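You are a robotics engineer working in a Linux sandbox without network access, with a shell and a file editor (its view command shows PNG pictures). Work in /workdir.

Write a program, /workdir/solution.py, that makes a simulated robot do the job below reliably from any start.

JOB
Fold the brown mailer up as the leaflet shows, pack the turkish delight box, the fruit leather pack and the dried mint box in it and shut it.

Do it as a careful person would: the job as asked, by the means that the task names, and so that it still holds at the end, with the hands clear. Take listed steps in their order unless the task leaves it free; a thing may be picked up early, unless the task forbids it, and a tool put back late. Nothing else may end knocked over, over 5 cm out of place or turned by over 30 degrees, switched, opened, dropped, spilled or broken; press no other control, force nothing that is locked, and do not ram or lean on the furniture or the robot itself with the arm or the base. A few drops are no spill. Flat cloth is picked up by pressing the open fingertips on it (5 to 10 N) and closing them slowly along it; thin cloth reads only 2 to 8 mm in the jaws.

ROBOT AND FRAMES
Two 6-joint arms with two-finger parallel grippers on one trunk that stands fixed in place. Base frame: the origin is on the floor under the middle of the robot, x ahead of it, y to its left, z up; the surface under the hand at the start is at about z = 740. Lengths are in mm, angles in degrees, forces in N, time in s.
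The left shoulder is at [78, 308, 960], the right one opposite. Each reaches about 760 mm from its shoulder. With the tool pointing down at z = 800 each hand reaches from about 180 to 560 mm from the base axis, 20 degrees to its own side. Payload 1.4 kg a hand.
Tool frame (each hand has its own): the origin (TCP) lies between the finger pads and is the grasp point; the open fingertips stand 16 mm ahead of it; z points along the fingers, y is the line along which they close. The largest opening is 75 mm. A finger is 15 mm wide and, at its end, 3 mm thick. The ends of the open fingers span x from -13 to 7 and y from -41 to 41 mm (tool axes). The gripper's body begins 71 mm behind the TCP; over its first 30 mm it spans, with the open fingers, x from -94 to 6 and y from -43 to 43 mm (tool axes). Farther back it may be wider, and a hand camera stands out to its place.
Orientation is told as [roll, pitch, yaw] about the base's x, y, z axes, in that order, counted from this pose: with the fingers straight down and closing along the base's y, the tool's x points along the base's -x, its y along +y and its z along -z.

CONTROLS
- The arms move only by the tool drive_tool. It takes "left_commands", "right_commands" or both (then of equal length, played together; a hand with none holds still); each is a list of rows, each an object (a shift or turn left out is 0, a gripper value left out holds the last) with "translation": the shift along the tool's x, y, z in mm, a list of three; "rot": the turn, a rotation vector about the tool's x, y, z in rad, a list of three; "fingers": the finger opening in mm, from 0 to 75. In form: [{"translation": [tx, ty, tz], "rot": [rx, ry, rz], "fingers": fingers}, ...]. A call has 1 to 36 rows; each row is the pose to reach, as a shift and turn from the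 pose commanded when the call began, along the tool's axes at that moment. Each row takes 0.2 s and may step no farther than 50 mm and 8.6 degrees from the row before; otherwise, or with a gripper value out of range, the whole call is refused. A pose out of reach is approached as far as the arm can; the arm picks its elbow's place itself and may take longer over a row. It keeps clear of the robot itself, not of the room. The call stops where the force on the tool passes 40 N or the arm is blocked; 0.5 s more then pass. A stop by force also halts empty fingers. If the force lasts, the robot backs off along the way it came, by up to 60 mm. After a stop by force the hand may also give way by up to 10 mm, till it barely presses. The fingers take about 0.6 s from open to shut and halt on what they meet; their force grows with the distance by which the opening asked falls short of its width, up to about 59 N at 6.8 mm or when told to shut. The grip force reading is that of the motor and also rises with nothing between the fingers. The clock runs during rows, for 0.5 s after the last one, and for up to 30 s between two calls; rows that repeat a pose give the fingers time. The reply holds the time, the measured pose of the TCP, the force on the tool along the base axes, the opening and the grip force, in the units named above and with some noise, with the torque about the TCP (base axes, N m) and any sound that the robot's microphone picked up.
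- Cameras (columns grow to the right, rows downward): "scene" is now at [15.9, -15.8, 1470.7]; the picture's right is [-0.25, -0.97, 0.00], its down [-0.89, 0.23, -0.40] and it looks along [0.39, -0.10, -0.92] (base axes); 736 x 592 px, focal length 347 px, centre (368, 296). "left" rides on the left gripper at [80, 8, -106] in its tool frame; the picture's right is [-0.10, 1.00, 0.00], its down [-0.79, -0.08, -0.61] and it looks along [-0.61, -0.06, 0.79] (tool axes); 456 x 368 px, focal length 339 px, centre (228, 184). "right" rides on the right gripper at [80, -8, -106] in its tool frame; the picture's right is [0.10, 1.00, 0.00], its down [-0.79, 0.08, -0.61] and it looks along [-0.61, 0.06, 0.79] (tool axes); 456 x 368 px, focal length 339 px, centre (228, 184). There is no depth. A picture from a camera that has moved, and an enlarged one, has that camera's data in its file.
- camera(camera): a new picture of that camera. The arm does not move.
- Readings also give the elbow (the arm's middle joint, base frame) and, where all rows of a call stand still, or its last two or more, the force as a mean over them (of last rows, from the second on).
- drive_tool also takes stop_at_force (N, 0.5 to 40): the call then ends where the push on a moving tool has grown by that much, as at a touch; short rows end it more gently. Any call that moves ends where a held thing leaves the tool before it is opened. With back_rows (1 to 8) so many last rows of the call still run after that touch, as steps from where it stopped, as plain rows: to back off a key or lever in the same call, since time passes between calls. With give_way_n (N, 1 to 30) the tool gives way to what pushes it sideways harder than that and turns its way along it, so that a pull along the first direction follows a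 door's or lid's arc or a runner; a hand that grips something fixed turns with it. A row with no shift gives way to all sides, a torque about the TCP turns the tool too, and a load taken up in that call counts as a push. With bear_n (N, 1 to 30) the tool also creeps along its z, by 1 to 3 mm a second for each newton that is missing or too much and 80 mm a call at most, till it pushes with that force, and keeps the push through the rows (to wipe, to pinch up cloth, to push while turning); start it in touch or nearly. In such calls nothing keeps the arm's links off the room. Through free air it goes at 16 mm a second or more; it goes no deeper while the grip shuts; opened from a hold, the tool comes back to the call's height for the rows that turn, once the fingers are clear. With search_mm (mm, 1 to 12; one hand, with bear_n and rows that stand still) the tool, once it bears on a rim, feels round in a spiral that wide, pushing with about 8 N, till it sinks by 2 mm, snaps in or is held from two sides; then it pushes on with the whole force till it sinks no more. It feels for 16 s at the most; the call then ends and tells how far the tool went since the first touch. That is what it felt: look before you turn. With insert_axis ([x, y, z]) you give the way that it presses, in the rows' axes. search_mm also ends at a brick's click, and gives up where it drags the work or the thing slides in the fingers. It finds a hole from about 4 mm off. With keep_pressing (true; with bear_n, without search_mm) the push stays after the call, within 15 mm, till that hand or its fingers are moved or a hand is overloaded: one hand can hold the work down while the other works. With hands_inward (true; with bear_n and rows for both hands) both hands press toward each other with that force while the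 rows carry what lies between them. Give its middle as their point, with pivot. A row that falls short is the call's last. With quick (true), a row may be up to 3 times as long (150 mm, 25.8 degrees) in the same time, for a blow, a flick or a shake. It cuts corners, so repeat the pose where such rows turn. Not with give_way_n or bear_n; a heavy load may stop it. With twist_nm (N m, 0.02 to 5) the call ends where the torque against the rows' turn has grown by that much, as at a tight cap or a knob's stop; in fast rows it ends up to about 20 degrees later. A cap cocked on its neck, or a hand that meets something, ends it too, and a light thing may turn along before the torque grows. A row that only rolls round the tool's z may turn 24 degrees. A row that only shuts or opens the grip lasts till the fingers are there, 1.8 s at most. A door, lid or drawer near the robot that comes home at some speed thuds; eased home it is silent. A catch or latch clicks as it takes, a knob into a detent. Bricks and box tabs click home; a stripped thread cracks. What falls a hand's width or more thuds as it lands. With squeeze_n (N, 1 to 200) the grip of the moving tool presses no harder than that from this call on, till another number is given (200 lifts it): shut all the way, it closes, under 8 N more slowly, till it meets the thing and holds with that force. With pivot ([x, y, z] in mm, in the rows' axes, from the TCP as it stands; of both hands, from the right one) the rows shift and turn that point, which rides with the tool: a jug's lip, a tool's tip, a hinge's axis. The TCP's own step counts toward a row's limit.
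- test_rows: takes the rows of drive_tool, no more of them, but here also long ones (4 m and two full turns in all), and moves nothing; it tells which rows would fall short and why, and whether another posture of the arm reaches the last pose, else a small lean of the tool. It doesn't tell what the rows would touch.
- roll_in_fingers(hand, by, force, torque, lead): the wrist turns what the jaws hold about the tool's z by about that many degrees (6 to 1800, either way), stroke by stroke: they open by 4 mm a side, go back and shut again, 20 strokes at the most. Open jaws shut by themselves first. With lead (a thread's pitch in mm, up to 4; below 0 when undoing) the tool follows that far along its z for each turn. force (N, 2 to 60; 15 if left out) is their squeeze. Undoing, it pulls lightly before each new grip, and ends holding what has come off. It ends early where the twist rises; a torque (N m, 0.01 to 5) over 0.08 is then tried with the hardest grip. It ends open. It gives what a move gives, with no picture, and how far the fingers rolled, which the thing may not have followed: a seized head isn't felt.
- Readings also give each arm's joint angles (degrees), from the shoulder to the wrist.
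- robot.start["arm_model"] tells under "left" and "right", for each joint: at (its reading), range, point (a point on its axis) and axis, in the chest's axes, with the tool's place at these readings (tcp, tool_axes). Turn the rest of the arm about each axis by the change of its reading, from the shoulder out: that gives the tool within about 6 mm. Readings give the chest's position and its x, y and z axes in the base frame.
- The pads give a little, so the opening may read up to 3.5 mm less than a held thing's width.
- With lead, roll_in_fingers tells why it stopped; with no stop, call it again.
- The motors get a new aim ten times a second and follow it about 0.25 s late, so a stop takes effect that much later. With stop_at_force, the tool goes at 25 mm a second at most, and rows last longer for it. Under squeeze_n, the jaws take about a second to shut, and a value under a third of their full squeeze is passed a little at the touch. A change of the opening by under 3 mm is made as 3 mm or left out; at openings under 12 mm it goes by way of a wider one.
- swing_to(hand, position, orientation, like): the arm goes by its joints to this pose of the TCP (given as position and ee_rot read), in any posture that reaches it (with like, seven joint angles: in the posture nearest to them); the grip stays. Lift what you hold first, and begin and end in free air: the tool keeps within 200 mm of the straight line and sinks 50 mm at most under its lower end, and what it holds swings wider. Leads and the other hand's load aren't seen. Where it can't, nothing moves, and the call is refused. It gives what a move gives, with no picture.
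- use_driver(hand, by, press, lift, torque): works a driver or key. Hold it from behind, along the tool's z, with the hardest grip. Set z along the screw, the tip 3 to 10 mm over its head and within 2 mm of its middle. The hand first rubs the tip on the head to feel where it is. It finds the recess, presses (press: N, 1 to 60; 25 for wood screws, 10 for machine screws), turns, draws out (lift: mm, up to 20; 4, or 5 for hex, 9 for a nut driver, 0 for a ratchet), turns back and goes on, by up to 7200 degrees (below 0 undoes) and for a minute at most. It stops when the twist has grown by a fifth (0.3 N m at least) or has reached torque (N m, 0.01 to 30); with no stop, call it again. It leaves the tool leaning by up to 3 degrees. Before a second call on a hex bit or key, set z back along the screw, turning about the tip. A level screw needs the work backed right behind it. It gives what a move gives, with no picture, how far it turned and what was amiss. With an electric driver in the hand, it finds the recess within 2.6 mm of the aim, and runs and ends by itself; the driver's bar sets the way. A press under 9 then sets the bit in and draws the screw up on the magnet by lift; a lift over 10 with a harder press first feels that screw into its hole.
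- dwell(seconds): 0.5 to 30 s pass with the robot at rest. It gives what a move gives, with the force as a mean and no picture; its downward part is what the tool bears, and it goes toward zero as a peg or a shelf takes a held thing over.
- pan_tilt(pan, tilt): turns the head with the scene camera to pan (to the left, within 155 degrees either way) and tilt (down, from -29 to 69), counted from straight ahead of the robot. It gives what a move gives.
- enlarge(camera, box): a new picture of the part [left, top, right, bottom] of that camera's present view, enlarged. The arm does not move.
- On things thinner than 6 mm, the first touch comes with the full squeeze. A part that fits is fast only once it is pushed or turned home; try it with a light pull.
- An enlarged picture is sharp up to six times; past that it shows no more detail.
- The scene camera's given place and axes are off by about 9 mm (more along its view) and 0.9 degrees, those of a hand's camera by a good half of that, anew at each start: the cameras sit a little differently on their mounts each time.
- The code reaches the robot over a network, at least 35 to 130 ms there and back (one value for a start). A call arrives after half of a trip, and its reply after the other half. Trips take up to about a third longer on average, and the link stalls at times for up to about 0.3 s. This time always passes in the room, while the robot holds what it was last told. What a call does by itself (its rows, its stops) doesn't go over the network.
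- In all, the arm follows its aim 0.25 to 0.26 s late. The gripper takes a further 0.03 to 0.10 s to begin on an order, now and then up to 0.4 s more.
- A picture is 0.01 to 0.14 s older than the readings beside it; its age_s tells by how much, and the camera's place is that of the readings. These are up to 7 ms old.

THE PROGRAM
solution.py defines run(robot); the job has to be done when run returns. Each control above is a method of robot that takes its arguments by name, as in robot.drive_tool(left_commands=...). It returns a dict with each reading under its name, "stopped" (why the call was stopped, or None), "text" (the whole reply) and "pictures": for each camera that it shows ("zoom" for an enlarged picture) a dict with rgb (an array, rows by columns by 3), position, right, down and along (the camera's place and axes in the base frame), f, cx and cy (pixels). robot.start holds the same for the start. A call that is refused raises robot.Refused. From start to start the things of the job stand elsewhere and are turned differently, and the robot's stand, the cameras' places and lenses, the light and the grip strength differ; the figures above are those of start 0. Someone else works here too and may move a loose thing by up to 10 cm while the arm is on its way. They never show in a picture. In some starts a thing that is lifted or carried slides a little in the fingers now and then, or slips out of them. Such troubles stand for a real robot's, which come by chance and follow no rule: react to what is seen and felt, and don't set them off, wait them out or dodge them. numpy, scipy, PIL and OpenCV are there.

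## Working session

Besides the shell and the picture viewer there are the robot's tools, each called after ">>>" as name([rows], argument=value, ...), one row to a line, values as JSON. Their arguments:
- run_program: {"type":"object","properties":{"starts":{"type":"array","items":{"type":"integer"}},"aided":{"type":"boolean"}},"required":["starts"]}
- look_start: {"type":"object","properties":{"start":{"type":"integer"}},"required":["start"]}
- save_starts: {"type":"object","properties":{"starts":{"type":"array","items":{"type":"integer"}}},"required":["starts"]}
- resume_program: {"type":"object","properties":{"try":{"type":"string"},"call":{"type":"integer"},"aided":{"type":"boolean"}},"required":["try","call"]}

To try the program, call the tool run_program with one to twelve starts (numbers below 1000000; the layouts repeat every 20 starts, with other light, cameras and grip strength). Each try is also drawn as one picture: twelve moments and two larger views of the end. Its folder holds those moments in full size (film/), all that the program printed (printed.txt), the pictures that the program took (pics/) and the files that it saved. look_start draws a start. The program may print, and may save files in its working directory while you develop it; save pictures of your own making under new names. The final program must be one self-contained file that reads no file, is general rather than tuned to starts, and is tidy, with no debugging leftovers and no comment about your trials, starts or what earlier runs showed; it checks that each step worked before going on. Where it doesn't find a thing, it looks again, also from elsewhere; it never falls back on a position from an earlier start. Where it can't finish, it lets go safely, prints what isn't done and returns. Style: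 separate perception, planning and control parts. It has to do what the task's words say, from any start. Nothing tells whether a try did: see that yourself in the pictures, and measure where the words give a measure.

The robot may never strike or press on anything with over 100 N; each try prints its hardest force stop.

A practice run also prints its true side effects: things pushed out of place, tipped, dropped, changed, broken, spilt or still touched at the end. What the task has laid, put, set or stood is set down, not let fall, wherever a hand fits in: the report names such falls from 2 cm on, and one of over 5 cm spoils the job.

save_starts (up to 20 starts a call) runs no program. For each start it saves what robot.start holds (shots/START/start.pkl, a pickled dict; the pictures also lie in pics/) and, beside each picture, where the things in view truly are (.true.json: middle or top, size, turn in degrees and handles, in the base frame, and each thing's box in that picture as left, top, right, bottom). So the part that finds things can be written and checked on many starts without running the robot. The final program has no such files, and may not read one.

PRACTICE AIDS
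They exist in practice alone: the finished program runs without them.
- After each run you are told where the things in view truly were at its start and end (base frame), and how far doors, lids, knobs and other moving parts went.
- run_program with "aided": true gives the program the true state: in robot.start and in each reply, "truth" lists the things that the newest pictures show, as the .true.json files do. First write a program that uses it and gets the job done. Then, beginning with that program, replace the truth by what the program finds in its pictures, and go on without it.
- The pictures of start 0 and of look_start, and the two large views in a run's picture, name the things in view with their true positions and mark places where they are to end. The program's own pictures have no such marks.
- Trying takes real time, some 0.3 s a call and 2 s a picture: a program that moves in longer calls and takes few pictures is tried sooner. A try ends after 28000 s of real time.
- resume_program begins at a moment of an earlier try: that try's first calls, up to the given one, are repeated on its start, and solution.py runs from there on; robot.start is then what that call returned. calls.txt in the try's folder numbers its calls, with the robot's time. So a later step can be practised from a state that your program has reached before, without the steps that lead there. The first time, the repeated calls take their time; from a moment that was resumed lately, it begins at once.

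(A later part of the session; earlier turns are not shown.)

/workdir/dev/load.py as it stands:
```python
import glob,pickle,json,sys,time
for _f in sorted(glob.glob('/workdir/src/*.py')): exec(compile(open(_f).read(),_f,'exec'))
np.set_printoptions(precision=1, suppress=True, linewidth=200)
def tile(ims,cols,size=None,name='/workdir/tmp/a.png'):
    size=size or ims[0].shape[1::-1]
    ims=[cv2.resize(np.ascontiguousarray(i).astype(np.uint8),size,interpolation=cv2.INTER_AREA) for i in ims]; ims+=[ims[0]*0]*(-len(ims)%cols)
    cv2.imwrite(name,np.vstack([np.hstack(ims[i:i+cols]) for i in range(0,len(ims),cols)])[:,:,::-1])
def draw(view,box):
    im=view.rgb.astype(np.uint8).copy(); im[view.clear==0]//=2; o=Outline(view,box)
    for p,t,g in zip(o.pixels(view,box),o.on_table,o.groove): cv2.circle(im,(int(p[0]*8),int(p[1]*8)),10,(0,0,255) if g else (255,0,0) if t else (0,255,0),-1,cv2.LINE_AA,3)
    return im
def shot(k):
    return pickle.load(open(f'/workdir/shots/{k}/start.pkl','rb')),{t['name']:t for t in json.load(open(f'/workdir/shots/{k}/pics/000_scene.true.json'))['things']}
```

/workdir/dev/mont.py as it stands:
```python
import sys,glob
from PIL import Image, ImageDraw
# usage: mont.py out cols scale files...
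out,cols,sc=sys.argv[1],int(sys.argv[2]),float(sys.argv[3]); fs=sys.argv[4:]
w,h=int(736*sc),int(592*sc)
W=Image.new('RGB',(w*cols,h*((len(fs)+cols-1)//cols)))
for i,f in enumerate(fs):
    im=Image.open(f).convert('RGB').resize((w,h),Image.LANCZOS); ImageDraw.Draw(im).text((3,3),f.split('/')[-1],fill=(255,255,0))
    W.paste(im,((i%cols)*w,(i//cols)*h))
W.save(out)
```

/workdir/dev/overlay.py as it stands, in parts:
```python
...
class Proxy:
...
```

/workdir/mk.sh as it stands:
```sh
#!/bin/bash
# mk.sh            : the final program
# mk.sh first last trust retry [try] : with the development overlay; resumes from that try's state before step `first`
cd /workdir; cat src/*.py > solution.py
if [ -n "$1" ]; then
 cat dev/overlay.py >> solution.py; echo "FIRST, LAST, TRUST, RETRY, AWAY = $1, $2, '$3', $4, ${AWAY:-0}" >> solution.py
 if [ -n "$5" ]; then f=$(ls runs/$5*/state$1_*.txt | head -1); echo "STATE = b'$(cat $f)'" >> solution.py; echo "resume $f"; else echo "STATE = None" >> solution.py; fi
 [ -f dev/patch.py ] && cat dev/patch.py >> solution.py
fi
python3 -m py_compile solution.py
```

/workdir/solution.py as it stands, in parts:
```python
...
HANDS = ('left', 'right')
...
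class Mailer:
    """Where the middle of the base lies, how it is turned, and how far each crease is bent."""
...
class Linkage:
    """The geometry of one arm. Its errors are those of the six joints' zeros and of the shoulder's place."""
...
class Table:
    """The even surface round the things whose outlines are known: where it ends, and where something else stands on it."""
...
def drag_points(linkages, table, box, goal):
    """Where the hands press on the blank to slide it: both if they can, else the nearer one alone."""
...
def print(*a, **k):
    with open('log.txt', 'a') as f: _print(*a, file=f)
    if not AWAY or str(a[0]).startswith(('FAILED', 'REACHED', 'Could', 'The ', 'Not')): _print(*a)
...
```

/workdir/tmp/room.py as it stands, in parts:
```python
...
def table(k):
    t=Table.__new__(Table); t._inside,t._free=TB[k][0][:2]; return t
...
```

>>> run_program(starts=[0,2,5,14,19], aided=true)

```text
start 0: the program ran to its end; ended at 490 s after 249 calls; force stops 0; side effects: parcel front is still touched; picture: runs/094_start0/film.png
truly, at the start (base frame, mm): brown mailer middle [317.0, -238.0, 741.0], turned -83.0 degrees; turkish delight box middle [453.0, 137.0, 751.0], turned -158.0 degrees; brown mailer inside top [321.0, -238.0, 743.0], turned -83.0 degrees; fruit leather pack middle [398.0, -13.0, 749.0], turned 68.0 degrees; dried mint box middle [286.0, 123.0, 749.0], turned -118.0 degrees; brown mailer front wall middle [229.0, -248.0, 741.0], turned to 0.0 degrees (shut 90.0, open 0.0); brown mailer back wall middle [406.0, -228.0, 741.0], turned to -0.0 degrees (shut 90.0, open 0.0); brown mailer right outer wall middle [332.0, -363.0, 741.0], turned to -0.0 degrees (shut 90.0, open 0.0); brown mailer left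 outer wall middle [302.0, -113.0, 741.0], turned to -0.0 degrees (shut 90.0, open 0.0); brown mailer right front ear middle [244.0, -363.0, 741.0], turned to -0.0 degrees (shut 90.0, open 0.0); brown mailer left front ear middle [217.0, -134.0, 741.0], turned to -0.0 degrees (shut 90.0, open 0.0); brown mailer right back ear middle [418.0, -342.0, 741.0], turned to 0.0 degrees (shut 90.0, open 0.0); brown mailer left back ear middle [391.0, -114.0, 741.0], turned to 0.0 degrees (shut 90.0, open 0.0); brown mailer right wall top middle [336.0, -399.0, 741.0], turned to 0.0 degrees (shut 90.0, open 0.0); brown mailer left wall top middle [298.0, -77.0, 741.0], turned to 0.0 degrees (shut 90.0, open 0.0); brown mailer lid middle [492.0, -218.0, 741.0], turned to -0.0 degrees (shut 90.0, open 0.0)
truly, at the end (base frame, mm): brown mailer middle [332.0, 16.0, 742.0], turned -90.0 degrees; turkish delight box middle [499.0, 378.0, 751.0], turned 88.0 degrees; brown mailer inside top [336.0, 16.0, 743.0], turned -90.0 degrees; dried mint box middle [401.0, 399.0, 749.0], turned -92.0 degrees; brown mailer front wall middle [275.0, 16.0, 774.0], turned to 87.8 degrees (shut 90.0, open 0.0); brown mailer right front ear middle [271.0, -99.0, 772.0], turned to -7.7 degrees (shut 90.0, open 0.0); brown mailer right outer wall middle [333.0, -110.0, 742.0], turned to 0.5 degrees (shut 90.0, open 0.0); brown mailer right wall top middle [333.0, -145.0, 742.0], turned to -0.0 degrees (shut 90.0, open 0.0); brown mailer left front ear middle [299.0, 110.0, 774.0], turned to 80.9 degrees (shut 90.0, open 0.0); brown mailer right inner wall middle [333.0, -181.0, 742.0], turned to 0.0 degrees (shut 90.0, open 0.0); brown mailer right back ear middle [420.0, -98.0, 742.0], turned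 to 0.1 degrees (shut 90.0, open 0.0); brown mailer back wall middle [421.0, 17.0, 742.0], turned to -0.0 degrees (shut 90.0, open 0.0); brown mailer left inner wall middle [332.0, 214.0, 742.0], turned to 0.1 degrees (shut 90.0, open 0.0); brown mailer left outer wall middle [332.0, 142.0, 742.0], turned to 0.4 degrees (shut 90.0, open 0.0); brown mailer left wall top middle [332.0, 178.0, 742.0], turned to 0.0 degrees (shut 90.0, open 0.0); brown mailer left back ear middle [420.0, 114.0, 765.0], turned to 72.3 degrees (shut 90.0, open 0.0)
truly, parts that move: brown mailer front wall turns from 90 (shut) to 0 (open) degrees: 0 at the start, 0 to 145.7 on the way, 87.8 at the end; brown mailer back wall turns from 90 (shut) to 0 (open) degrees: -0 at the start, -11.6 to 7.3 on the way, -0 at the end; brown mailer right outer wall turns from 90 (shut) to 0 (open) degrees: -0 at the start, -0 to 1 on the way, 0.5 at the end; brown mailer left outer wall turns from 90 (shut) to 0 (open) degrees: -0 at the start, -0 to 0.7 on the way, 0.4 at the end; brown mailer right front ear turns from 90 (shut) to 0 (open) degrees: -0 at the start, -20.3 to -0 on the way, -7.7 at the end; brown mailer left front ear turns from 90 (shut) to 0 (open) degrees: -0 at the start, -20.3 to 138.2 on the way, 80.9 at the end; brown mailer right back ear turns from 90 (shut) to 0 (open) degrees: 0 at the start, 0 to 0.1 on the way, 0.1 at the end; brown mailer left back ear turns from 90 (shut) to 0 (open) degrees: 0 at the start, 0 to 124.6 on the way, 72.3 at the end
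FAILED the left back ear stands at 1 degrees  ['fold_back_ear:1612', 'expect:1220']

start 2: the program ran to its end; ended at 238 s after 136 calls; force stops 0; side effects: none; picture: runs/094_start2/film.png
truly, at the start (base frame, mm): brown mailer middle [331.0, -126.0, 741.0], turned -108.0 degrees; turkish delight box middle [601.0, 68.0, 751.0], turned -82.0 degrees; brown mailer inside top [335.0, -127.0, 743.0], turned -108.0 degrees; fruit leather pack middle [485.0, 133.0, 749.0], turned -136.0 degrees; dried mint box middle [359.0, 171.0, 749.0], turned -12.0 degrees; brown mailer right outer wall middle [293.0, -246.0, 741.0], turned to -0.0 degrees (shut 90.0, open 0.0); brown mailer right back ear middle [380.0, -262.0, 741.0], turned to 0.0 degrees (shut 90.0, open 0.0); brown mailer back wall middle [416.0, -153.0, 741.0], turned to -0.0 degrees (shut 90.0, open 0.0); brown mailer right wall top middle [282.0, -280.0, 741.0], turned to 0.0 degrees (shut 90.0, open 0.0); brown mailer left inner wall middle [392.0, 62.0, 741.0], turned to 0.0 degrees (shut 90.0, open 0.0); brown mailer left front ear middle [283.0, 11.0, 741.0], turned to -0.0 degrees (shut 90.0, open 0.0); brown mailer left wall top middle [381.0, 28.0, 741.0], turned to 0.0 degrees (shut 90.0, open 0.0); brown mailer right front ear middle [213.0, -208.0, 741.0], turned to -0.0 degrees (shut 90.0, open 0.0); brown mailer front wall middle [247.0, -98.0, 741.0], turned to 0.0 degrees (shut 90.0, open 0.0); brown mailer right inner wall middle [271.0, -313.0, 741.0], turned to 0.0 degrees (shut 90.0, open 0.0); brown mailer right lid wing middle [467.0, -281.0, 741.0], turned to 0.0 degrees (shut 90.0, open 0.0)
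truly, at the end (base frame, mm): brown mailer middle [327.0, -99.0, 742.0], turned -107.0 degrees; turkish delight box middle [496.0, 387.0, 751.0], turned -88.0 degrees; brown mailer inside top [331.0, -101.0, 743.0], turned -107.0 degrees; brown mailer right inner wall middle [270.0, -288.0, 742.0], turned to 0.0 degrees (shut 90.0, open 0.0); brown mailer right wall top middle [280.0, -254.0, 742.0], turned to 0.0 degrees (shut 90.0, open 0.0); brown mailer right outer wall middle [290.0, -220.0, 742.0], turned to 0.0 degrees (shut 90.0, open 0.0); brown mailer right back ear middle [378.0, -235.0, 742.0], turned to 0.0 degrees (shut 90.0, open 0.0); brown mailer right lid wing middle [465.0, -252.0, 742.0], turned to 0.0 degrees (shut 90.0, open 0.0); brown mailer right front ear middle [210.0, -184.0, 742.0], turned to 0.0 degrees (shut 90.0, open 0.0)
truly, parts that move: brown mailer right outer wall turns from 90 (shut) to 0 (open) degrees: -0 at the start, -0 to -0 on the way, 0 at the end; brown mailer right back ear turns from 90 (shut) to 0 (open) degrees: 0 at the start, 0 to 0 on the way, 0 at the end; brown mailer back wall turns from 90 (shut) to 0 (open) degrees: -0 at the start, -0 to -0 on the way, -0 at the end; brown mailer right wall top turns from 90 (shut) to 0 (open) degrees: 0 at the start, 0 to 0 on the way, 0 at the end; brown mailer left inner wall turns from 90 (shut) to 0 (open) degrees: 0 at the start, 0 to 0 on the way, 0 at the end; brown mailer left front ear turns from 90 (shut) to 0 (open) degrees: -0 at the start, -0 to -0 on the way, 0 at the end; brown mailer left wall top turns from 90 (shut) to 0 (open) degrees: 0 at the start, 0 to 0.1 on the way, -0 at the end; brown mailer right front ear turns from 90 (shut) to 0 (open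) degrees: -0 at the start, -0 to -0 on the way, 0 at the end
FAILED the blank does not follow the fingers  ['slide_blank:1484']

start 5: the program ran to its end; ended at 404 s after 227 calls; force stops 0; side effects: parcel front is still touched; parcel left front ear is still touched; picture: runs/094_start5/film.png
truly, at the start (base frame, mm): brown mailer middle [407.0, -175.0, 741.0], turned -71.0 degrees; turkish delight box middle [411.0, 254.0, 751.0], turned -12.0 degrees; brown mailer inside top [411.0, -174.0, 743.0], turned -71.0 degrees; fruit leather pack middle [535.0, 106.0, 749.0], turned 77.0 degrees; dried mint box middle [524.0, 259.0, 749.0], turned 64.0 degrees; brown mailer left front ear middle [287.0, -95.0, 741.0], turned to -0.0 degrees (shut 90.0, open 0.0); brown mailer front wall middle [323.0, -204.0, 741.0], turned to 0.0 degrees (shut 90.0, open 0.0); brown mailer left outer wall middle [366.0, -56.0, 741.0], turned to -0.0 degrees (shut 90.0, open 0.0); brown mailer left inner wall middle [343.0, 11.0, 741.0], turned to 0.0 degrees (shut 90.0, open 0.0); brown mailer left wall top middle [355.0, -22.0, 741.0], turned to 0.0 degrees (shut 90.0, open 0.0); brown mailer right front ear middle [361.0, -312.0, 741.0], turned to -0.0 degrees (shut 90.0, open 0.0); brown mailer left back ear middle [453.0, -38.0, 741.0], turned to 0.0 degrees (shut 90.0, open 0.0); brown mailer back wall middle [491.0, -147.0, 741.0], turned to -0.0 degrees (shut 90.0, open 0.0); brown mailer right outer wall middle [447.0, -295.0, 741.0], turned to -0.0 degrees (shut 90.0, open 0.0); brown mailer left lid wing middle [540.0, -18.0, 741.0], turned to 0.0 degrees (shut 90.0, open 0.0); brown mailer right wall top middle [459.0, -329.0, 741.0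], turned to 0.0 degrees (shut 90.0, open 0.0)
truly, at the end (base frame, mm): brown mailer middle [339.0, 13.0, 742.0], turned -88.0 degrees; turkish delight box middle [400.0, 379.0, 751.0], turned -90.0 degrees; brown mailer inside top [343.0, 13.0, 743.0], turned -88.0 degrees; fruit leather pack middle [519.0, 389.0, 749.0], turned -90.0 degrees; dried mint box middle [320.0, 383.0, 749.0], turned -91.0 degrees; brown mailer left front ear middle [271.0, 125.0, 772.0], turned to -13.2 degrees (shut 90.0, open 0.0); brown mailer right front ear middle [281.0, -104.0, 772.0], turned to -10.9 degrees (shut 90.0, open 0.0); brown mailer front wall middle [281.0, 11.0, 774.0], turned to 87.0 degrees (shut 90.0, open 0.0); brown mailer left outer wall middle [334.0, 139.0, 742.0], turned to 0.0 degrees (shut 90.0, open 0.0); brown mailer left wall top middle [332.0, 175.0, 742.0], turned to -0.1 degrees (shut 90.0, open 0.0); brown mailer right outer wall middle [344.0, -113.0, 742.0], turned to 0.0 degrees (shut 90.0, open 0.0); brown mailer left inner wall middle [331.0, 210.0, 742.0], turned to 0.1 degrees (shut 90.0, open 0.0); brown mailer right wall top middle [346.0, -148.0, 742.0], turned to 0.0 degrees (shut 90.0, open 0.0); brown mailer right inner wall middle [347.0, -184.0, 742.0], turned to 0.1 degrees (shut 90.0, open 0.0); brown mailer left back ear middle [422.0, 132.0, 742.0], turned to 0.0 degrees (shut 90.0, open 0.0); brown mailer right back ear middle [431.0, -98.0, 742.0], turned to 0.9 degrees (shut 90.0, open 0.0)
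truly, parts that move: brown mailer left front ear turns from 90 (shut) to 0 (open) degrees: -0 at the start, -26 to -0 on the way, -13.2 at the end; brown mailer front wall turns from 90 (shut) to 0 (open) degrees: 0 at the start, 0 to 147.5 on the way, 87 at the end; brown mailer left outer wall turns from 90 (shut) to 0 (open) degrees: -0 at the start, -0 to 0.1 on the way, 0 at the end; brown mailer left inner wall turns from 90 (shut) to 0 (open) degrees: 0 at the start, 0 to 0.1 on the way, 0.1 at the end; brown mailer left wall top turns from 90 (shut) to 0 (open) degrees: 0 at the start, -0.1 to 0.1 on the way, -0.1 at the end; brown mailer right front ear turns from 90 (shut) to 0 (open) degrees: -0 at the start, -26 to -0 on the way, -10.9 at the end; brown mailer left back ear turns from 90 (shut) to 0 (open) degrees: 0 at the start, 0 to 0 on the way, 0 at the end; brown mailer back wall turns from 90 (shut) to 0 (open) degrees: -0 at the start, -0 to -0 on the way, -0 at the end
FAILED the left hand has missed the card  ['fold_front_ear:1593', 'pinch:1286', 'check_pinch:1275']

start 14: the program ran to its end; ended at 164 s after 104 calls; force stops 1, the hardest at 40 N; side effects: parcel right side is still touched; picture: runs/094_start14/film.png
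truly, at the start (base frame, mm): brown mailer middle [281.0, -52.0, 741.0], turned -116.0 degrees; turkish delight box middle [480.0, 289.0, 751.0], turned 172.0 degrees; brown mailer inside top [284.0, -54.0, 743.0], turned -116.0 degrees; fruit leather pack middle [480.0, 106.0, 749.0], turned -180.0 degrees; dried mint box middle [213.0, 181.0, 749.0], turned -116.0 degrees; brown mailer front wall middle [201.0, -13.0, 741.0], turned to 0.0 degrees (shut 90.0, open 0.0); brown mailer back wall middle [361.0, -91.0, 741.0], turned to -0.0 degrees (shut 90.0, open 0.0); brown mailer right outer wall middle [225.0, -165.0, 741.0], turned to -0.0 degrees (shut 90.0, open 0.0); brown mailer left outer wall middle [336.0, 61.0, 741.0], turned to -0.0 degrees (shut 90.0, open 0.0); brown mailer left front ear middle [253.0, 90.0, 741.0], turned to -0.0 degrees (shut 90.0, open 0.0); brown mailer right back ear middle [309.0, -194.0, 741.0], turned to 0.0 degrees (shut 90.0, open 0.0); brown mailer left back ear middle [410.0, 13.0, 741.0], turned to 0.0 degrees (shut 90.0, open 0.0); brown mailer right wall top middle [210.0, -197.0, 741.0], turned to 0.0 degrees (shut 90.0, open 0.0); brown mailer left wall top middle [352.0, 93.0, 741.0], turned to 0.0 degrees (shut 90.0, open 0.0); brown mailer lid middle [439.0, -130.0, 741.0], turned to -0.0 degrees (shut 90.0, open 0.0); brown mailer right inner wall middle [194.0, -229.0, 741.0], turned to 0.0 degrees (shut 90.0, open 0.0)
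truly, at the end (base frame, mm): brown mailer middle [372.0, 136.0, 742.0], turned -109.0 degrees; turkish delight box middle [317.0, 481.0, 751.0], turned 179.0 degrees; brown mailer inside top [376.0, 135.0, 743.0], turned -109.0 degrees; fruit leather pack middle [518.0, 463.0, 749.0], turned 89.0 degrees; brown mailer right outer wall middle [331.0, 17.0, 741.0], turned to -0.0 degrees (shut 90.0, open 0.0); brown mailer right wall top middle [319.0, -17.0, 742.0], turned to 0.1 degrees (shut 90.0, open 0.0); brown mailer right back ear middle [417.0, -1.0, 742.0], turned to 0.0 degrees (shut 90.0, open 0.0); brown mailer right inner wall middle [308.0, -50.0, 742.0], turned to 0.2 degrees (shut 90.0, open 0.0); brown mailer left front ear middle [326.0, 274.0, 742.0], turned to 0.0 degrees (shut 90.0, open 0.0); brown mailer right front ear middle [251.0, 56.0, 742.0], turned to 0.0 degrees (shut 90.0, open 0.0); brown mailer front wall middle [288.0, 165.0, 742.0], turned to 0.0 degrees (shut 90.0, open 0.0); brown mailer right lid wing middle [504.0, -21.0, 742.0], turned to 0.0 degrees (shut 90.0, open 0.0); brown mailer back wall middle [456.0, 107.0, 741.0], turned to 0.0 degrees (shut 90.0, open 0.0); brown mailer left outer wall middle [413.0, 255.0, 742.0], turned to 0.0 degrees (shut 90.0, open 0.0); brown mailer lid middle [539.0, 79.0, 742.0], turned to 0.0 degrees (shut 90.0, open 0.0); brown mailer left wall top middle [424.0, 289.0, 742.0], turned to -0.1 degrees (shut 90.0, open 0.0)
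truly, parts that move: brown mailer front wall turns from 90 (shut) to 0 (open) degrees: 0 at the start, 0 to 0 on the way, 0 at the end; brown mailer back wall turns from 90 (shut) to 0 (open) degrees: -0 at the start, -0 to -0 on the way, 0 at the end; brown mailer right outer wall turns from 90 (shut) to 0 (open) degrees: -0 at the start, -0 to -0 on the way, -0 at the end; brown mailer left outer wall turns from 90 (shut) to 0 (open) degrees: -0 at the start, -0 to -0 on the way, 0 at the end; brown mailer left front ear turns from 90 (shut) to 0 (open) degrees: -0 at the start, -0 to -0 on the way, 0 at the end; brown mailer right back ear turns from 90 (shut) to 0 (open) degrees: 0 at the start, 0 to 0 on the way, 0 at the end; brown mailer left back ear turns from 90 (shut) to 0 (open) degrees: 0 at the start, 0 to 0 on the way, 0 at the end; brown mailer right wall top turns from 90 (shut) to 0 (open) degrees: 0 at the start, -0.1 to 0.1 on the way, 0.1 at the end
FAILED stopped in row 4 (left hand): the force on the tool passed its limit at 40 N (the readings are from after the stop); the commanded pose is now the measured one  ['slide_blank:1477', 'move:340']

start 19: the program ran to its end; ended at 340 s after 183 calls; force stops 1, the hardest at 40 N; side effects: parcel is still touched; picture: runs/094_start19/film.png
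truly, at the start (base frame, mm): brown mailer middle [280.0, -77.0, 741.0], turned -86.0 degrees; turkish delight box middle [512.0, 194.0, 751.0], turned 132.0 degrees; brown mailer inside top [284.0, -76.0, 743.0], turned -86.0 degrees; fruit leather pack middle [415.0, 312.0, 749.0], turned -57.0 degrees; dried mint box middle [253.0, 246.0, 749.0], turned 36.0 degrees; brown mailer left outer wall middle [272.0, 49.0, 741.0], turned to -0.0 degrees (shut 90.0, open 0.0); brown mailer left wall top middle [269.0, 85.0, 741.0], turned to 0.0 degrees (shut 90.0, open 0.0); brown mailer left front ear middle [185.0, 32.0, 741.0], turned to -0.0 degrees (shut 90.0, open 0.0); brown mailer left back ear middle [360.0, 44.0, 741.0], turned to 0.0 degrees (shut 90.0, open 0.0); brown mailer front wall middle [191.0, -82.0, 741.0], turned to 0.0 degrees (shut 90.0, open 0.0); brown mailer back wall middle [369.0, -71.0, 741.0], turned to -0.0 degrees (shut 90.0, open 0.0); brown mailer left inner wall middle [267.0, 120.0, 741.0], turned to 0.0 degrees (shut 90.0, open 0.0); brown mailer left lid wing middle [449.0, 41.0, 741.0], turned to 0.0 degrees (shut 90.0, open 0.0); brown mailer right outer wall middle [288.0, -202.0, 741.0], turned to -0.0 degrees (shut 90.0, open 0.0); brown mailer lid middle [456.0, -65.0, 741.0], turned to -0.0 degrees (shut 90.0, open 0.0); brown mailer right front ear middle [200.0, -197.0, 741.0], turned to -0.0 degrees (shut 90.0, open 0.0)
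truly, at the end (base frame, mm): brown mailer middle [363.0, 137.0, 742.0], turned -89.0 degrees; turkish delight box middle [313.0, 471.0, 751.0], turned -177.0 degrees; brown mailer inside top [367.0, 137.0, 743.0], turned -89.0 degrees; fruit leather pack middle [516.0, 386.0, 749.0], turned -87.0 degrees; dried mint box middle [415.0, 462.0, 749.0], turned -87.0 degrees; brown mailer front wall middle [275.0, 136.0, 748.0], turned to 12.1 degrees (shut 90.0, open 0.0); brown mailer left front ear middle [274.0, 251.0, 748.0], turned to 0.0 degrees (shut 90.0, open 0.0); brown mailer right outer wall middle [364.0, 11.0, 742.0], turned to 0.0 degrees (shut 90.0, open 0.0); brown mailer back wall middle [452.0, 138.0, 742.0], turned to -0.0 degrees (shut 90.0, open 0.0); brown mailer right front ear middle [277.0, 21.0, 748.0], turned to 0.0 degrees (shut 90.0, open 0.0); brown mailer left outer wall middle [361.0, 263.0, 742.0], turned to 0.1 degrees (shut 90.0, open 0.0); brown mailer right back ear middle [452.0, 23.0, 742.0], turned to 0.1 degrees (shut 90.0, open 0.0); brown mailer right wall top middle [364.0, -25.0, 742.0], turned to 0.2 degrees (shut 90.0, open 0.0); brown mailer left wall top middle [361.0, 299.0, 742.0], turned to 0.2 degrees (shut 90.0, open 0.0); brown mailer left back ear middle [449.0, 253.0, 742.0], turned to 0.0 degrees (shut 90.0, open 0.0); brown mailer right inner wall middle [365.0, -60.0, 742.0], turned to 0.0 degrees (shut 90.0, open 0.0)
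truly, parts that move: brown mailer left outer wall turns from 90 (shut) to 0 (open) degrees: -0 at the start, -0 to 0.1 on the way, 0.1 at the end; brown mailer left wall top turns from 90 (shut) to 0 (open) degrees: 0 at the start, -0.1 to 0.2 on the way, 0.2 at the end; brown mailer left front ear turns from 90 (shut) to 0 (open) degrees: -0 at the start, -0 to -0 on the way, 0 at the end; brown mailer left back ear turns from 90 (shut) to 0 (open) degrees: 0 at the start, 0 to 0 on the way, 0 at the end; brown mailer front wall turns from 90 (shut) to 0 (open) degrees: 0 at the start, 0 to 31.8 on the way, 12.1 at the end; brown mailer back wall turns from 90 (shut) to 0 (open) degrees: -0 at the start, -0 to -0 on the way, -0 at the end; brown mailer left inner wall turns from 90 (shut) to 0 (open) degrees: 0 at the start, 0 to 0.1 on the way, 0 at the end; brown mailer left lid wing turns from 90 (shut) to 0 (open) degrees: 0 at the start, 0 to 0 on the way, 0 at the end
FAILED stopped in row 6 (left hand): the force on the tool passed its limit at 40 N (the readings are from after the stop); the commanded pose is now the measured one  ['fold_front_wall:1578', 'lift_front_wall:1538', 'move:340']
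```

```bash
cd /workdir; for s in 0 2 5 14 19; do echo "== $s"; cut -c1-190 runs/094_start$s/log.txt | sed 's/<fold_front_wall:[0-9]*//; s/approach:[0-9]*<//' ; done
```

```text
== 0
0 find the things t=0
  head [ 0.4 -0.2  0. ] [0.  0.  0.9] frame [  3.9 -11.2  -0.7] [ 320.9 -249.2  -83.7]
  places [362.  80. -90.] [350.   0. -90.] [385.   0. -90.] [461.9 124.2  22. ] [405.2 -27.6  68. ] [293.4 110.3  60. ]
1 put the things aside t=10
2 slide the blank within reach t=130
  [89] slide_blank:1478 [ 320.9 -249.2  -83.7] t0 err [ 0.   0.1 -0. ] 
  [99] slide_blank:1478 [343.9  -4.5 -91.7] t0 err [-1.2 -1.1  0.2] 
  [108] slide_blank:1478 [355.5  47.4 -91.7] t0 err [-1.8 -1.   0.3] 
3 match the hands to the camera t=194
  head [ 0.3 -0.2  0. ] [0.  0.  0.7] frame [  5.2 -14.6  -0. ] [357.2  63.4 -91. ]
  [162] calibrate:1498 [357.2  63.4 -91. ] t0 err [ 0. -0. -0.] 
   left 9 [ 0.1 -0.6  1.1 -2.4  0.7 -2.4] [ -0.5 -16.7   2.4] [ 0.6 -0.1  0.1]
   right 9 [-0.9 -0.6  0.5  1.4 -0.5  1. ] [  7.5 -15.7  -4.3] [-0.  -0.5  0.2]
4 fold the front wall t=300
  [168] lever_front_wall:1506 [357.2  63.4 -91. ] t0 err [ 0.   0.2 -0. ] 
   (174) ('rocked', 72.0) [11.  -1.2  0. ] t0 F=7 l[-22.9 -80.   14.1] e[ 1.9  6.5 -7.5] w51.1 f[-0.6 -3.2 16.2]
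  [177] lever_front_wall:1506<<genexpr>:1574 [368.2  62.4 -91. ] t0 err [-0.6 -0.5  0. ] 
  [180] lever_front_wall:1506<<genexpr>:1574 [368.2  62.4 -91. ] t0 err [-0.6 -0.2 -0. ] 
   (186) ('rocked', 72.4) [ 6.6 -0.8  0. ] t0 F=27 l[-24.3 -88.4  17.1] e[ 1.2  0.5 -3.4] w61.2 f[ 2.  -1.8 19.4]
  [190] pin:1328<lift_front_wall:1535 [374.2  61.4 -91. ] t0 err [-0.2 -0.1  0. ] 
  [192] lift_front_wall:1536 [374.2  61.4 -91. ] t0 err [-0.1 -0.2  0. ] 
   (195) enter [ 0.1  0.2 -0. ] t0 F=11 l[-29.7 -99.    8.3] e[ 0.1 -6.9 -0.4] w52.6 f[-0.7 -3.6  5.6]
   (198) shut [ 4.1  0.2 -1. ] t0 F=79 l[-29.2 -67.9  53.2] e[-0.7  2.   1.9] w2.5 f[ 1.1 -0.2  4.4]
   (216) held [13.1  1.4  1. ] t0 F=146 lfe=-20 l[-27.3 -15.4  27.9] e[1.7 6.9 7.5] w6.8 f[-0.7  1.4 21. ]
  [221] fold_front_wall:1587 [345.1  -0.5 -90. ] t0 F=86 lfe=-8 rfe=-8 BAD [-1.4  0.3 -0.4] F-21 lfe+0 rfe-0
5 fold the left front ear t=422
  [224] pinch:1283<hold:1303 [345.1  -0.5 -90. ] t0 err [-1.6  0.4 -0.4] 
  [226] hold:1305<fold_front_ear:1592 [344.1  -0.5 -90. ] t0 err [-0.5  0.2 -0.4] 
  [234] fold_front_ear:1599 [345.1  -0.5 -91. ] t0 lfe=81 err [-1.1 -0.   0.2] lfe+2
6 fold the left back ear t=460
  [246] fold_back_ear:1611 [337.1   1.5 -90. ] t0 lbe=1 BAD [0.2 0.6 0. ] lbe+73
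FAILED the left back ear stands at 1 degrees  ['fold_back_ear:1612', 'expect:1220']
== 2
0 find the things t=0
  head [-0.1 -0.   0. ] [  0.    0.  -16.2] frame [-1.1  1.7 -0.2] [ 329.9 -124.3 -108.2]
  places [362. -80. -90.] [350.   0. -90.] [385.   0. -90.] [602.1  67.8  98. ] [485.  133.3  43. ] [360.1 172.  170. ]
1 put the things aside t=10
2 slide the blank within reach t=125
  [84] slide_blank:1478 [ 329.9 -124.3 -108.2] t0 err [-0.  0.  0.] 
  [93] slide_blank:1478 [ 328.9 -120.3 -107.2] t0 err [-0.  -0.5 -0.6] 
  [102] slide_blank:1478 [ 328.9 -117.3 -107.2] t0 err [-0.6 -0.9 -0.3] 
  [111] slide_blank:1478 [ 326.9 -109.3 -107.2] t0 err [-0.   0.  -0.2] 
  [120] slide_blank:1478 [ 326.9 -106.3 -107.2] t0 err [-0.8 -1.   0.1] 
  [129] slide_blank:1478 [ 325.9  -99.3 -107.2] t0 err [-0.4 -1.   0.1] 
FAILED the blank does not follow the fingers  ['slide_blank:1484']
== 5
0 find the things t=0
  head [0.9 0.  0. ] [  0.    0.  -21.2] frame [ 2.4 -6.4 -1.5] [ 409.4 -181.4  -72.5]
  places [ 390. -100.  -90.] [350.   0. -90.] [385.   0. -90.] [425.9 247.2 168. ] [545.5  95.8  77. ] [538.2 250.   59. ]
1 put the things aside t=14
2 slide the blank within reach t=122
  [88] slide_blank:1478 [ 409.4 -181.4  -72.5] t0 err [ 0.1 -0.2  0. ] 
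  [97] slide_blank:1478 [ 398.1 -115.1  -87.5] t0 err [0.  0.5 0.6] 
3 match the hands to the camera t=164
  head [ 0.7 -0.1  0. ] [  0.    0.  -23.8] frame [ 5.8 -8.1 -1.2] [ 395.8 -105.1  -89.2]
  [150] calibrate:1498 [ 395.8 -105.1  -89.2] t0 err [ 0.1  0.1 -0. ] 
   left 9 [ 0.1  1.  -0.7 -1.1 -0.2 -1.2] [ 1.7 -4.5  3. ] [-0.   0.3 -0.1]
   right 9 [-1.5 -0.3  0.7 -4.6 -0.5  4.6] [-14.7  -5.8   3.7] [-0.  -0.4  0.1]
4 fold the front wall t=253
  [156] lever_front_wall:1506 [ 395.8 -105.1  -89.2] t0 err [-0.1  0.  -0. ] 
   (162) ('rocked', 74.2) [5.1 0.8 0. ] t0 F=4 r[ 23.4 -71.8  12.9] e[-2.  10.5 -5.8] w48.6 f[-0.7  0.1 17.3]
  [165] lever_front_wall:1506<<genexpr>:1574 [ 400.9 -104.2  -89.2] t0 err [-0.5 -0.4  0.1] 
   (171) ('rocked', 74.5) [ 6.5  2.3 -0.1] t0 F=5 r[ 27.6 -70.1  13.1] e[-0.8 10.5 -5.7] w49.3 f[ 0.7 -1.5 18.7]
  [174] lever_front_wall:1506<<genexpr>:1574 [ 406.9 -102.3  -89.2] t0 F=5 err [-0.1 -0.8 -0.1] 
   (180) ('rocked', 74.5) [7.1 0.6 0.1] t0 F=34 r[ 24.3 -81.8  17.5] e[-0.5 -0.  -1.1] w69.3 f[ 0.3 -4.6 20.3]
  [184] pin:1328<lift_front_wall:1535 [ 415.9 -102.5  -89.2] t0 err [-0.4 -0.8  0.2] 
  [187] pin:1328<lift_front_wall:1535 [ 415.9 -102.5  -89.2] t0 err [-0.4 -0.8  0.2] 
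  [189] lift_front_wall:1536 [ 415.9 -102.5  -89.2] t0 err [-0.4 -0.7  0.2] 
   (192) enter [ 0.4  0.7 -0.2] t0 F=14 r[ 31.4 -94.   11. ] e[ 0.4 -3.1 -0.3] w52.1 f[ 0.1 -1.4 -0.8]
   (195) shut [4.4 0.7 1.8] t0 F=79 r[ 30.6 -68.   55.8] e[2.2 2.6 4.6] w2.4 f[ 0.7 -2.2  6.8]
   (212) held [13.  -0.2 -0.2] t0 F=148 lfe=-26 r[27.9 -9.9 29.2] e[-2.  13.7  6.4] w6.6 f[-0.   3.3 17.6]
  [217] fold_front_wall:1587 [345.1   6.  -89.2] t0 F=88 lfe=-11 rfe=-11 err [-0.5 -0.2  0.3] F-0 lfe+1 rfe+0
5 fold the left front ear t=385
  [220] pinch:1283<hold:1303 [345.1   6.  -89.2] t0 err [-0.5 -0.2  0.3] 
  [222] hold:1305<fold_front_ear:1592 [347.1   5.9 -89.2] t0 err [-0.1 -0.2  0.4] 
FAILED the left hand has missed the card  ['fold_front_ear:1593', 'pinch:1286', 'check_pinch:1275']
== 14
0 find the things t=0
  head [0.2 0.1 0. ] [  0.    0.  -16.8] frame [-4.8 -1.2 -0.1] [ 276.2  -53.2 -116.1]
  places [362. 150. -90.] [340.  90. -90.] [385.   0. -90.] [478.4 288.2  -6. ] [477.  103.8   1. ] [208.2 180.1  61. ]
1 put the things aside t=11
2 slide the blank within reach t=121
  [84] slide_blank:1478 [ 281.2  -55.2 -118.1] t0 err [-0.4  0.3  0.2] 
  [93] slide_blank:1478 [ 324.4   91.8 -111.1] t0 err [ 0.1  0.1 -0.2] 
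   STOP 101 slide_blank:1477 stopped in row 4 (left hand): the force on the tool passed its limit at 40 N (the readings are from after the 
FAILED stopped in row 4 (left hand): the force on the tool passed its limit at 40 N (the readings are from after the stop); the commanded pose is now the measured one  ['slide_blank:1477', '
== 19
0 find the things t=0
  head [ 0.5 -0.7  0. ] [ 0.   0.  -3.9] frame [4.5 2.1 0.2] [284.5 -74.9 -85.8]
  places [362. 150. -90.] [320. -40. -92.] [385.   0. -90.] [516.5 198.8 132. ] [418.9 315.7 124. ] [256.6 248.6  37. ]
1 put the things aside t=12
2 slide the blank within reach t=111
  [80] slide_blank:1478 [284.5 -74.9 -85.8] t0 err [-0.1  0.   0. ] 
  [89] slide_blank:1478 [337.7  96.3 -86.8] t0 err [-0.8  0.1 -0.1] 
  [98] slide_blank:1478 [350.6 129.3 -88.8] t0 err [-0.8  0.2  0.2] 
3 match the hands to the camera t=176
  head [ 0.4 -0.9  0. ] [ 0.   0.  -8.4] frame [ 5.  -1.2  0.2] [357.  136.8 -88.8]
  [151] calibrate:1498 [357.  136.8 -88.8] t0 err [-0.1 -0.  -0. ] 
   left 9 [-1.2  0.   0.7  3.1  0.3  1.7] [18.5 -5.9  0.6] [-0.1  0.4 -0.2]
   right 9 [ 0.4  0.1 -0.5 -0.6  1.6  1.1] [-1.  -3.6 -2.4] [0.2 0.1 0.3]
4 fold the front wall t=274
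  [157] lever_front_wall:1506 [357.  136.8 -88.8] t0 err [-0.   0.1 -0. ] 
   (163) ('rocked', 68.6) [ 3.  -1.1  0. ] t0 F=8 l[-26.5 -78.5  12.8] e[ 1.3  4.8 -8.5] w48.1 f[-0.9 -3.  14.6]
  [166] lever_front_wall:1506<<genexpr>:1574 [360.  135.8 -88.8] t0 err [-0.2  0.6  0. ] 
   (172) ('rocked', 73.3) [ 8.2 -0.5 -0. ] t0 F=32 l[-25.9 -86.4  16.3] e[ 0.8 -1.  -4.8] w61.2 f[ 1.8 -3.1 15.9]
  [176] pin:1328<lift_front_wall:1535 [368.  135.8 -88.8] t0 err [-0.7 -0.1  0. ] 
  [178] lift_front_wall:1536 [368.  135.8 -88.8] t0 err [-0.7 -0.   0. ] 
   STOP 180 lift_front_wall:1538 stopped in row 6 (left hand): the force on the tool passed its limit at 40 N (the readings are from after the 
FAILED stopped in row 6 (left hand): the force on the tool passed its limit at 40 N (the readings are from after the stop); the commanded pose is now the measured one  ['fold_front_wall:1578
```

```bash
cd /workdir; sed -n '1477p' runs/094_start14/solution.py | cut -c1-150; cat > tmp/dp.py <<'E'
exec(open('/workdir/dev/load.py').read())
NOM={h:Linkage(h) for h in HANDS}
for run,poses,goal in (('094_start2',[(329.9,-124.3,-108.2)],(362,-80,-90)),('094_start0',[(320.9,-249.2,-83.7),(343.9,-4.5,-91.7),(355.5,47.4,-91.7)],(362,80,-90)),('094_start14',[(281,-55,-118),(324,92,-111),(367,135,-109)],(362,150,-90)),('094_start19',[(284,-75,-86),(338,96,-87)],(362,150,-90))):
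    t=Table.__new__(Table); t._inside,t._free,_,_=pickle.load(open(f'runs/{run}/table.pkl','rb'))
    for p in poses: print(run,p,drag_points(NOM,t,Mailer(*p),Mailer(*goal)))
E
python3 tmp/dp.py; ls runs/094_start14/film runs/094_start5/film | tr '\n' ' '; python3 dev/mont.py tmp/a.png 3 0.6 $(ls runs/094_start2/pics/*zoom.png | tail -2 | head -1) $(ls runs/094_start14/pics/*zoom.png | tail -1) $(ls runs/094_start14/film/* | tail -1) $(ls runs/094_start19/pics/*zoom.png | tail -1) $(ls runs/094_start5/pics/*zoom.png | tail -2)
```

```text
            self.arms.move({hand: self.arms.swing(hand, way) for hand, way in ways(self.box, 50).items()})
094_start2 (329.9, -124.3, -108.2) {'left': (-190, 0, 3.0), 'right': (190, 0, 3.0)}
094_start0 (320.9, -249.2, -83.7) {'left': (-190, 0, 3.0), 'right': (190, 0, 3.0)}
094_start0 (343.9, -4.5, -91.7) {'left': (-190, 0, 3.0), 'right': (190, 0, 3.0)}
094_start0 (355.5, 47.4, -91.7) {'left': (-190, 0, 3.0), 'right': (190, 0, 3.0)}
094_start14 (281, -55, -118) {'left': (-190, 0, 3.0), 'right': (50, 0, 3.0)}
094_start14 (324, 92, -111) {'left': (-190, 0, 3.0), 'right': (190, 0, 3.0)}
094_start14 (367, 135, -109) {'left': (-125, 0, 3.0), 'right': (125, 0, 3.0)}
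094_start19 (284, -75, -86) {'left': (-190, 0, 3.0), 'right': (190, 0, 3.0)}
094_start19 (338, 96, -87) {'left': (-125, 0, 3.0), 'right': (125, 0, 3.0)}
runs/094_start14/film: 00_0s.png 01_10s.png 02_15s.png 03_34s.png 04_58s.png 05_61s.png 06_85s.png 07_93s.png 08_112s.png 09_123s.png 10_144s.png 11_164s.png  runs/094_start5/film: 00_0s.png 01_13s.png 02_36s.png 03_55s.png 04_84s.png 05_118s.png 06_152s.png 07_204s.png 08_271s.png 09_324s.png 10_384s.png 11_404s.png 
```

View /workdir/tmp/a.png

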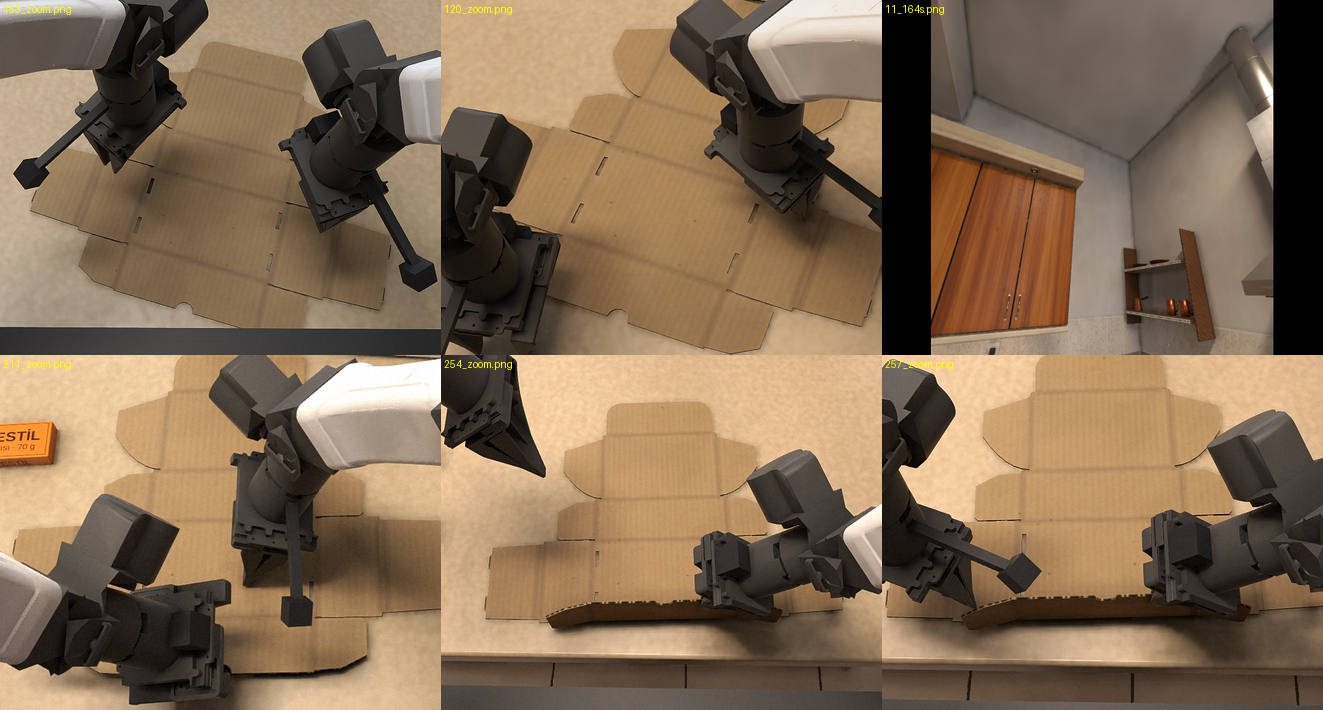

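```bash
cd /workdir; tail -22 runs/094_start14/calls.txt | tr '\n' ';'; echo; ls runs/094_start14/pics | tail -8 | tr '\n' ' '; python3 dev/mont.py tmp/a.png 3 0.6 $(ls runs/094_start14/pics/*.png | tail -7 | head -6)
```

```text
83 128.0 s drive_tool;84 128.1 s enlarge;85 130.7 s drive_tool;86 135.9 s drive_tool;87 138.1 s drive_tool;88 143.2 s drive_tool;89 144.3 s pan_tilt;90 144.4 s camera;91 145.5 s enlarge;92 150.4 s drive_tool;93 150.4 s enlarge;94 152.5 s drive_tool;95 155.5 s drive_tool;96 156.3 s drive_tool;97 157.3 s drive_tool;98 158.4 s pan_tilt;99 158.4 s camera;100 159.6 s enlarge;101 161.1 s drive_tool;102 161.1 s enlarge;103 164.0 s pan_tilt;104 164.1 s camera;
117_scene.json 117_scene.png 118_zoom.json 118_zoom.png 120_zoom.json 120_zoom.png 122_scene.json 122_scene.png 
```

View /workdir/tmp/a.png

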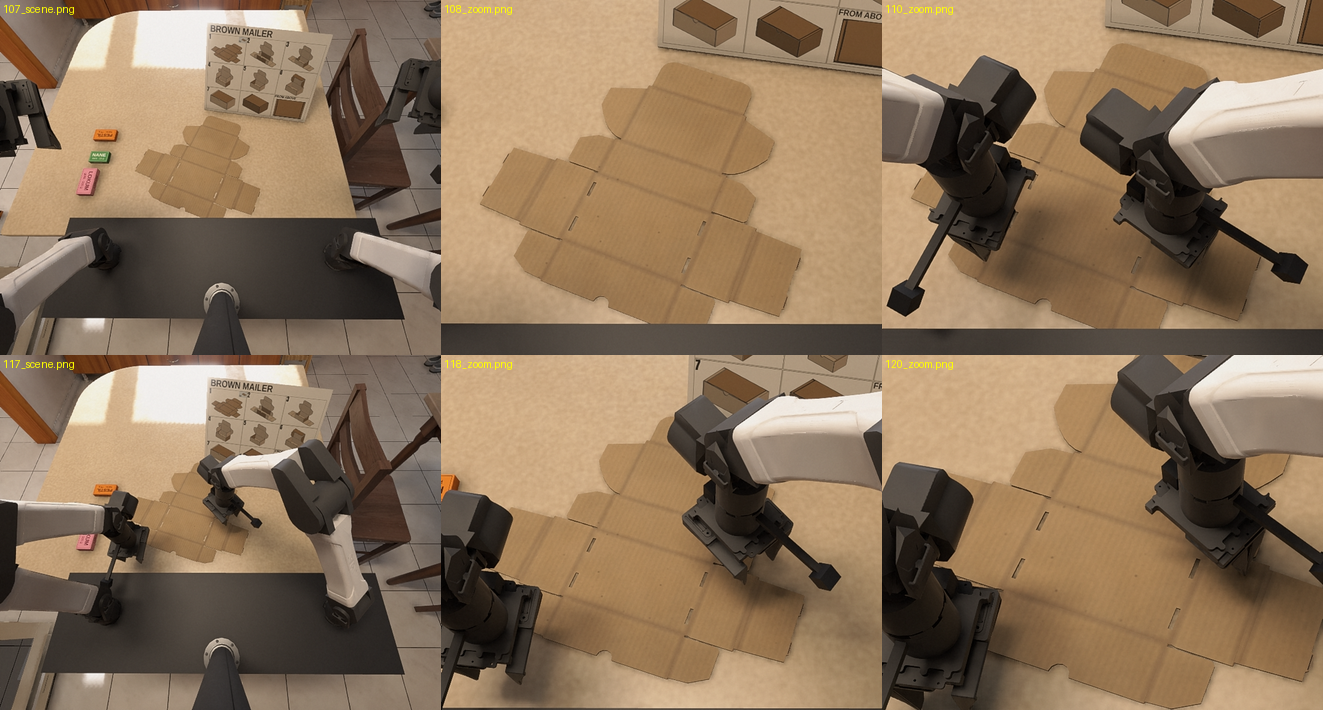

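```bash
cd /workdir; cat > dev/patch.py <<'E'
_call0 = Proxy.__getattr__
def _ga(s, name):
    f = _call0(s, name)
    def g(**k):
        r = f(**k)
        if name == 'drive_tool':
            n = len(k.get('left_commands') or k['right_commands'])
            extra = [l for l in r['text'].split('\n') if not re.match(r'(time_s|left_|right_|chest|head)', l)]
            print(s.n, n, r['time_s'], r['stopped'], extra)
        return r
    return g
Proxy.__getattr__ = _ga
E
./mk.sh 2 2 truth 0 094_start14
```

```text
resume runs/094_start14/state2_79.txt
```

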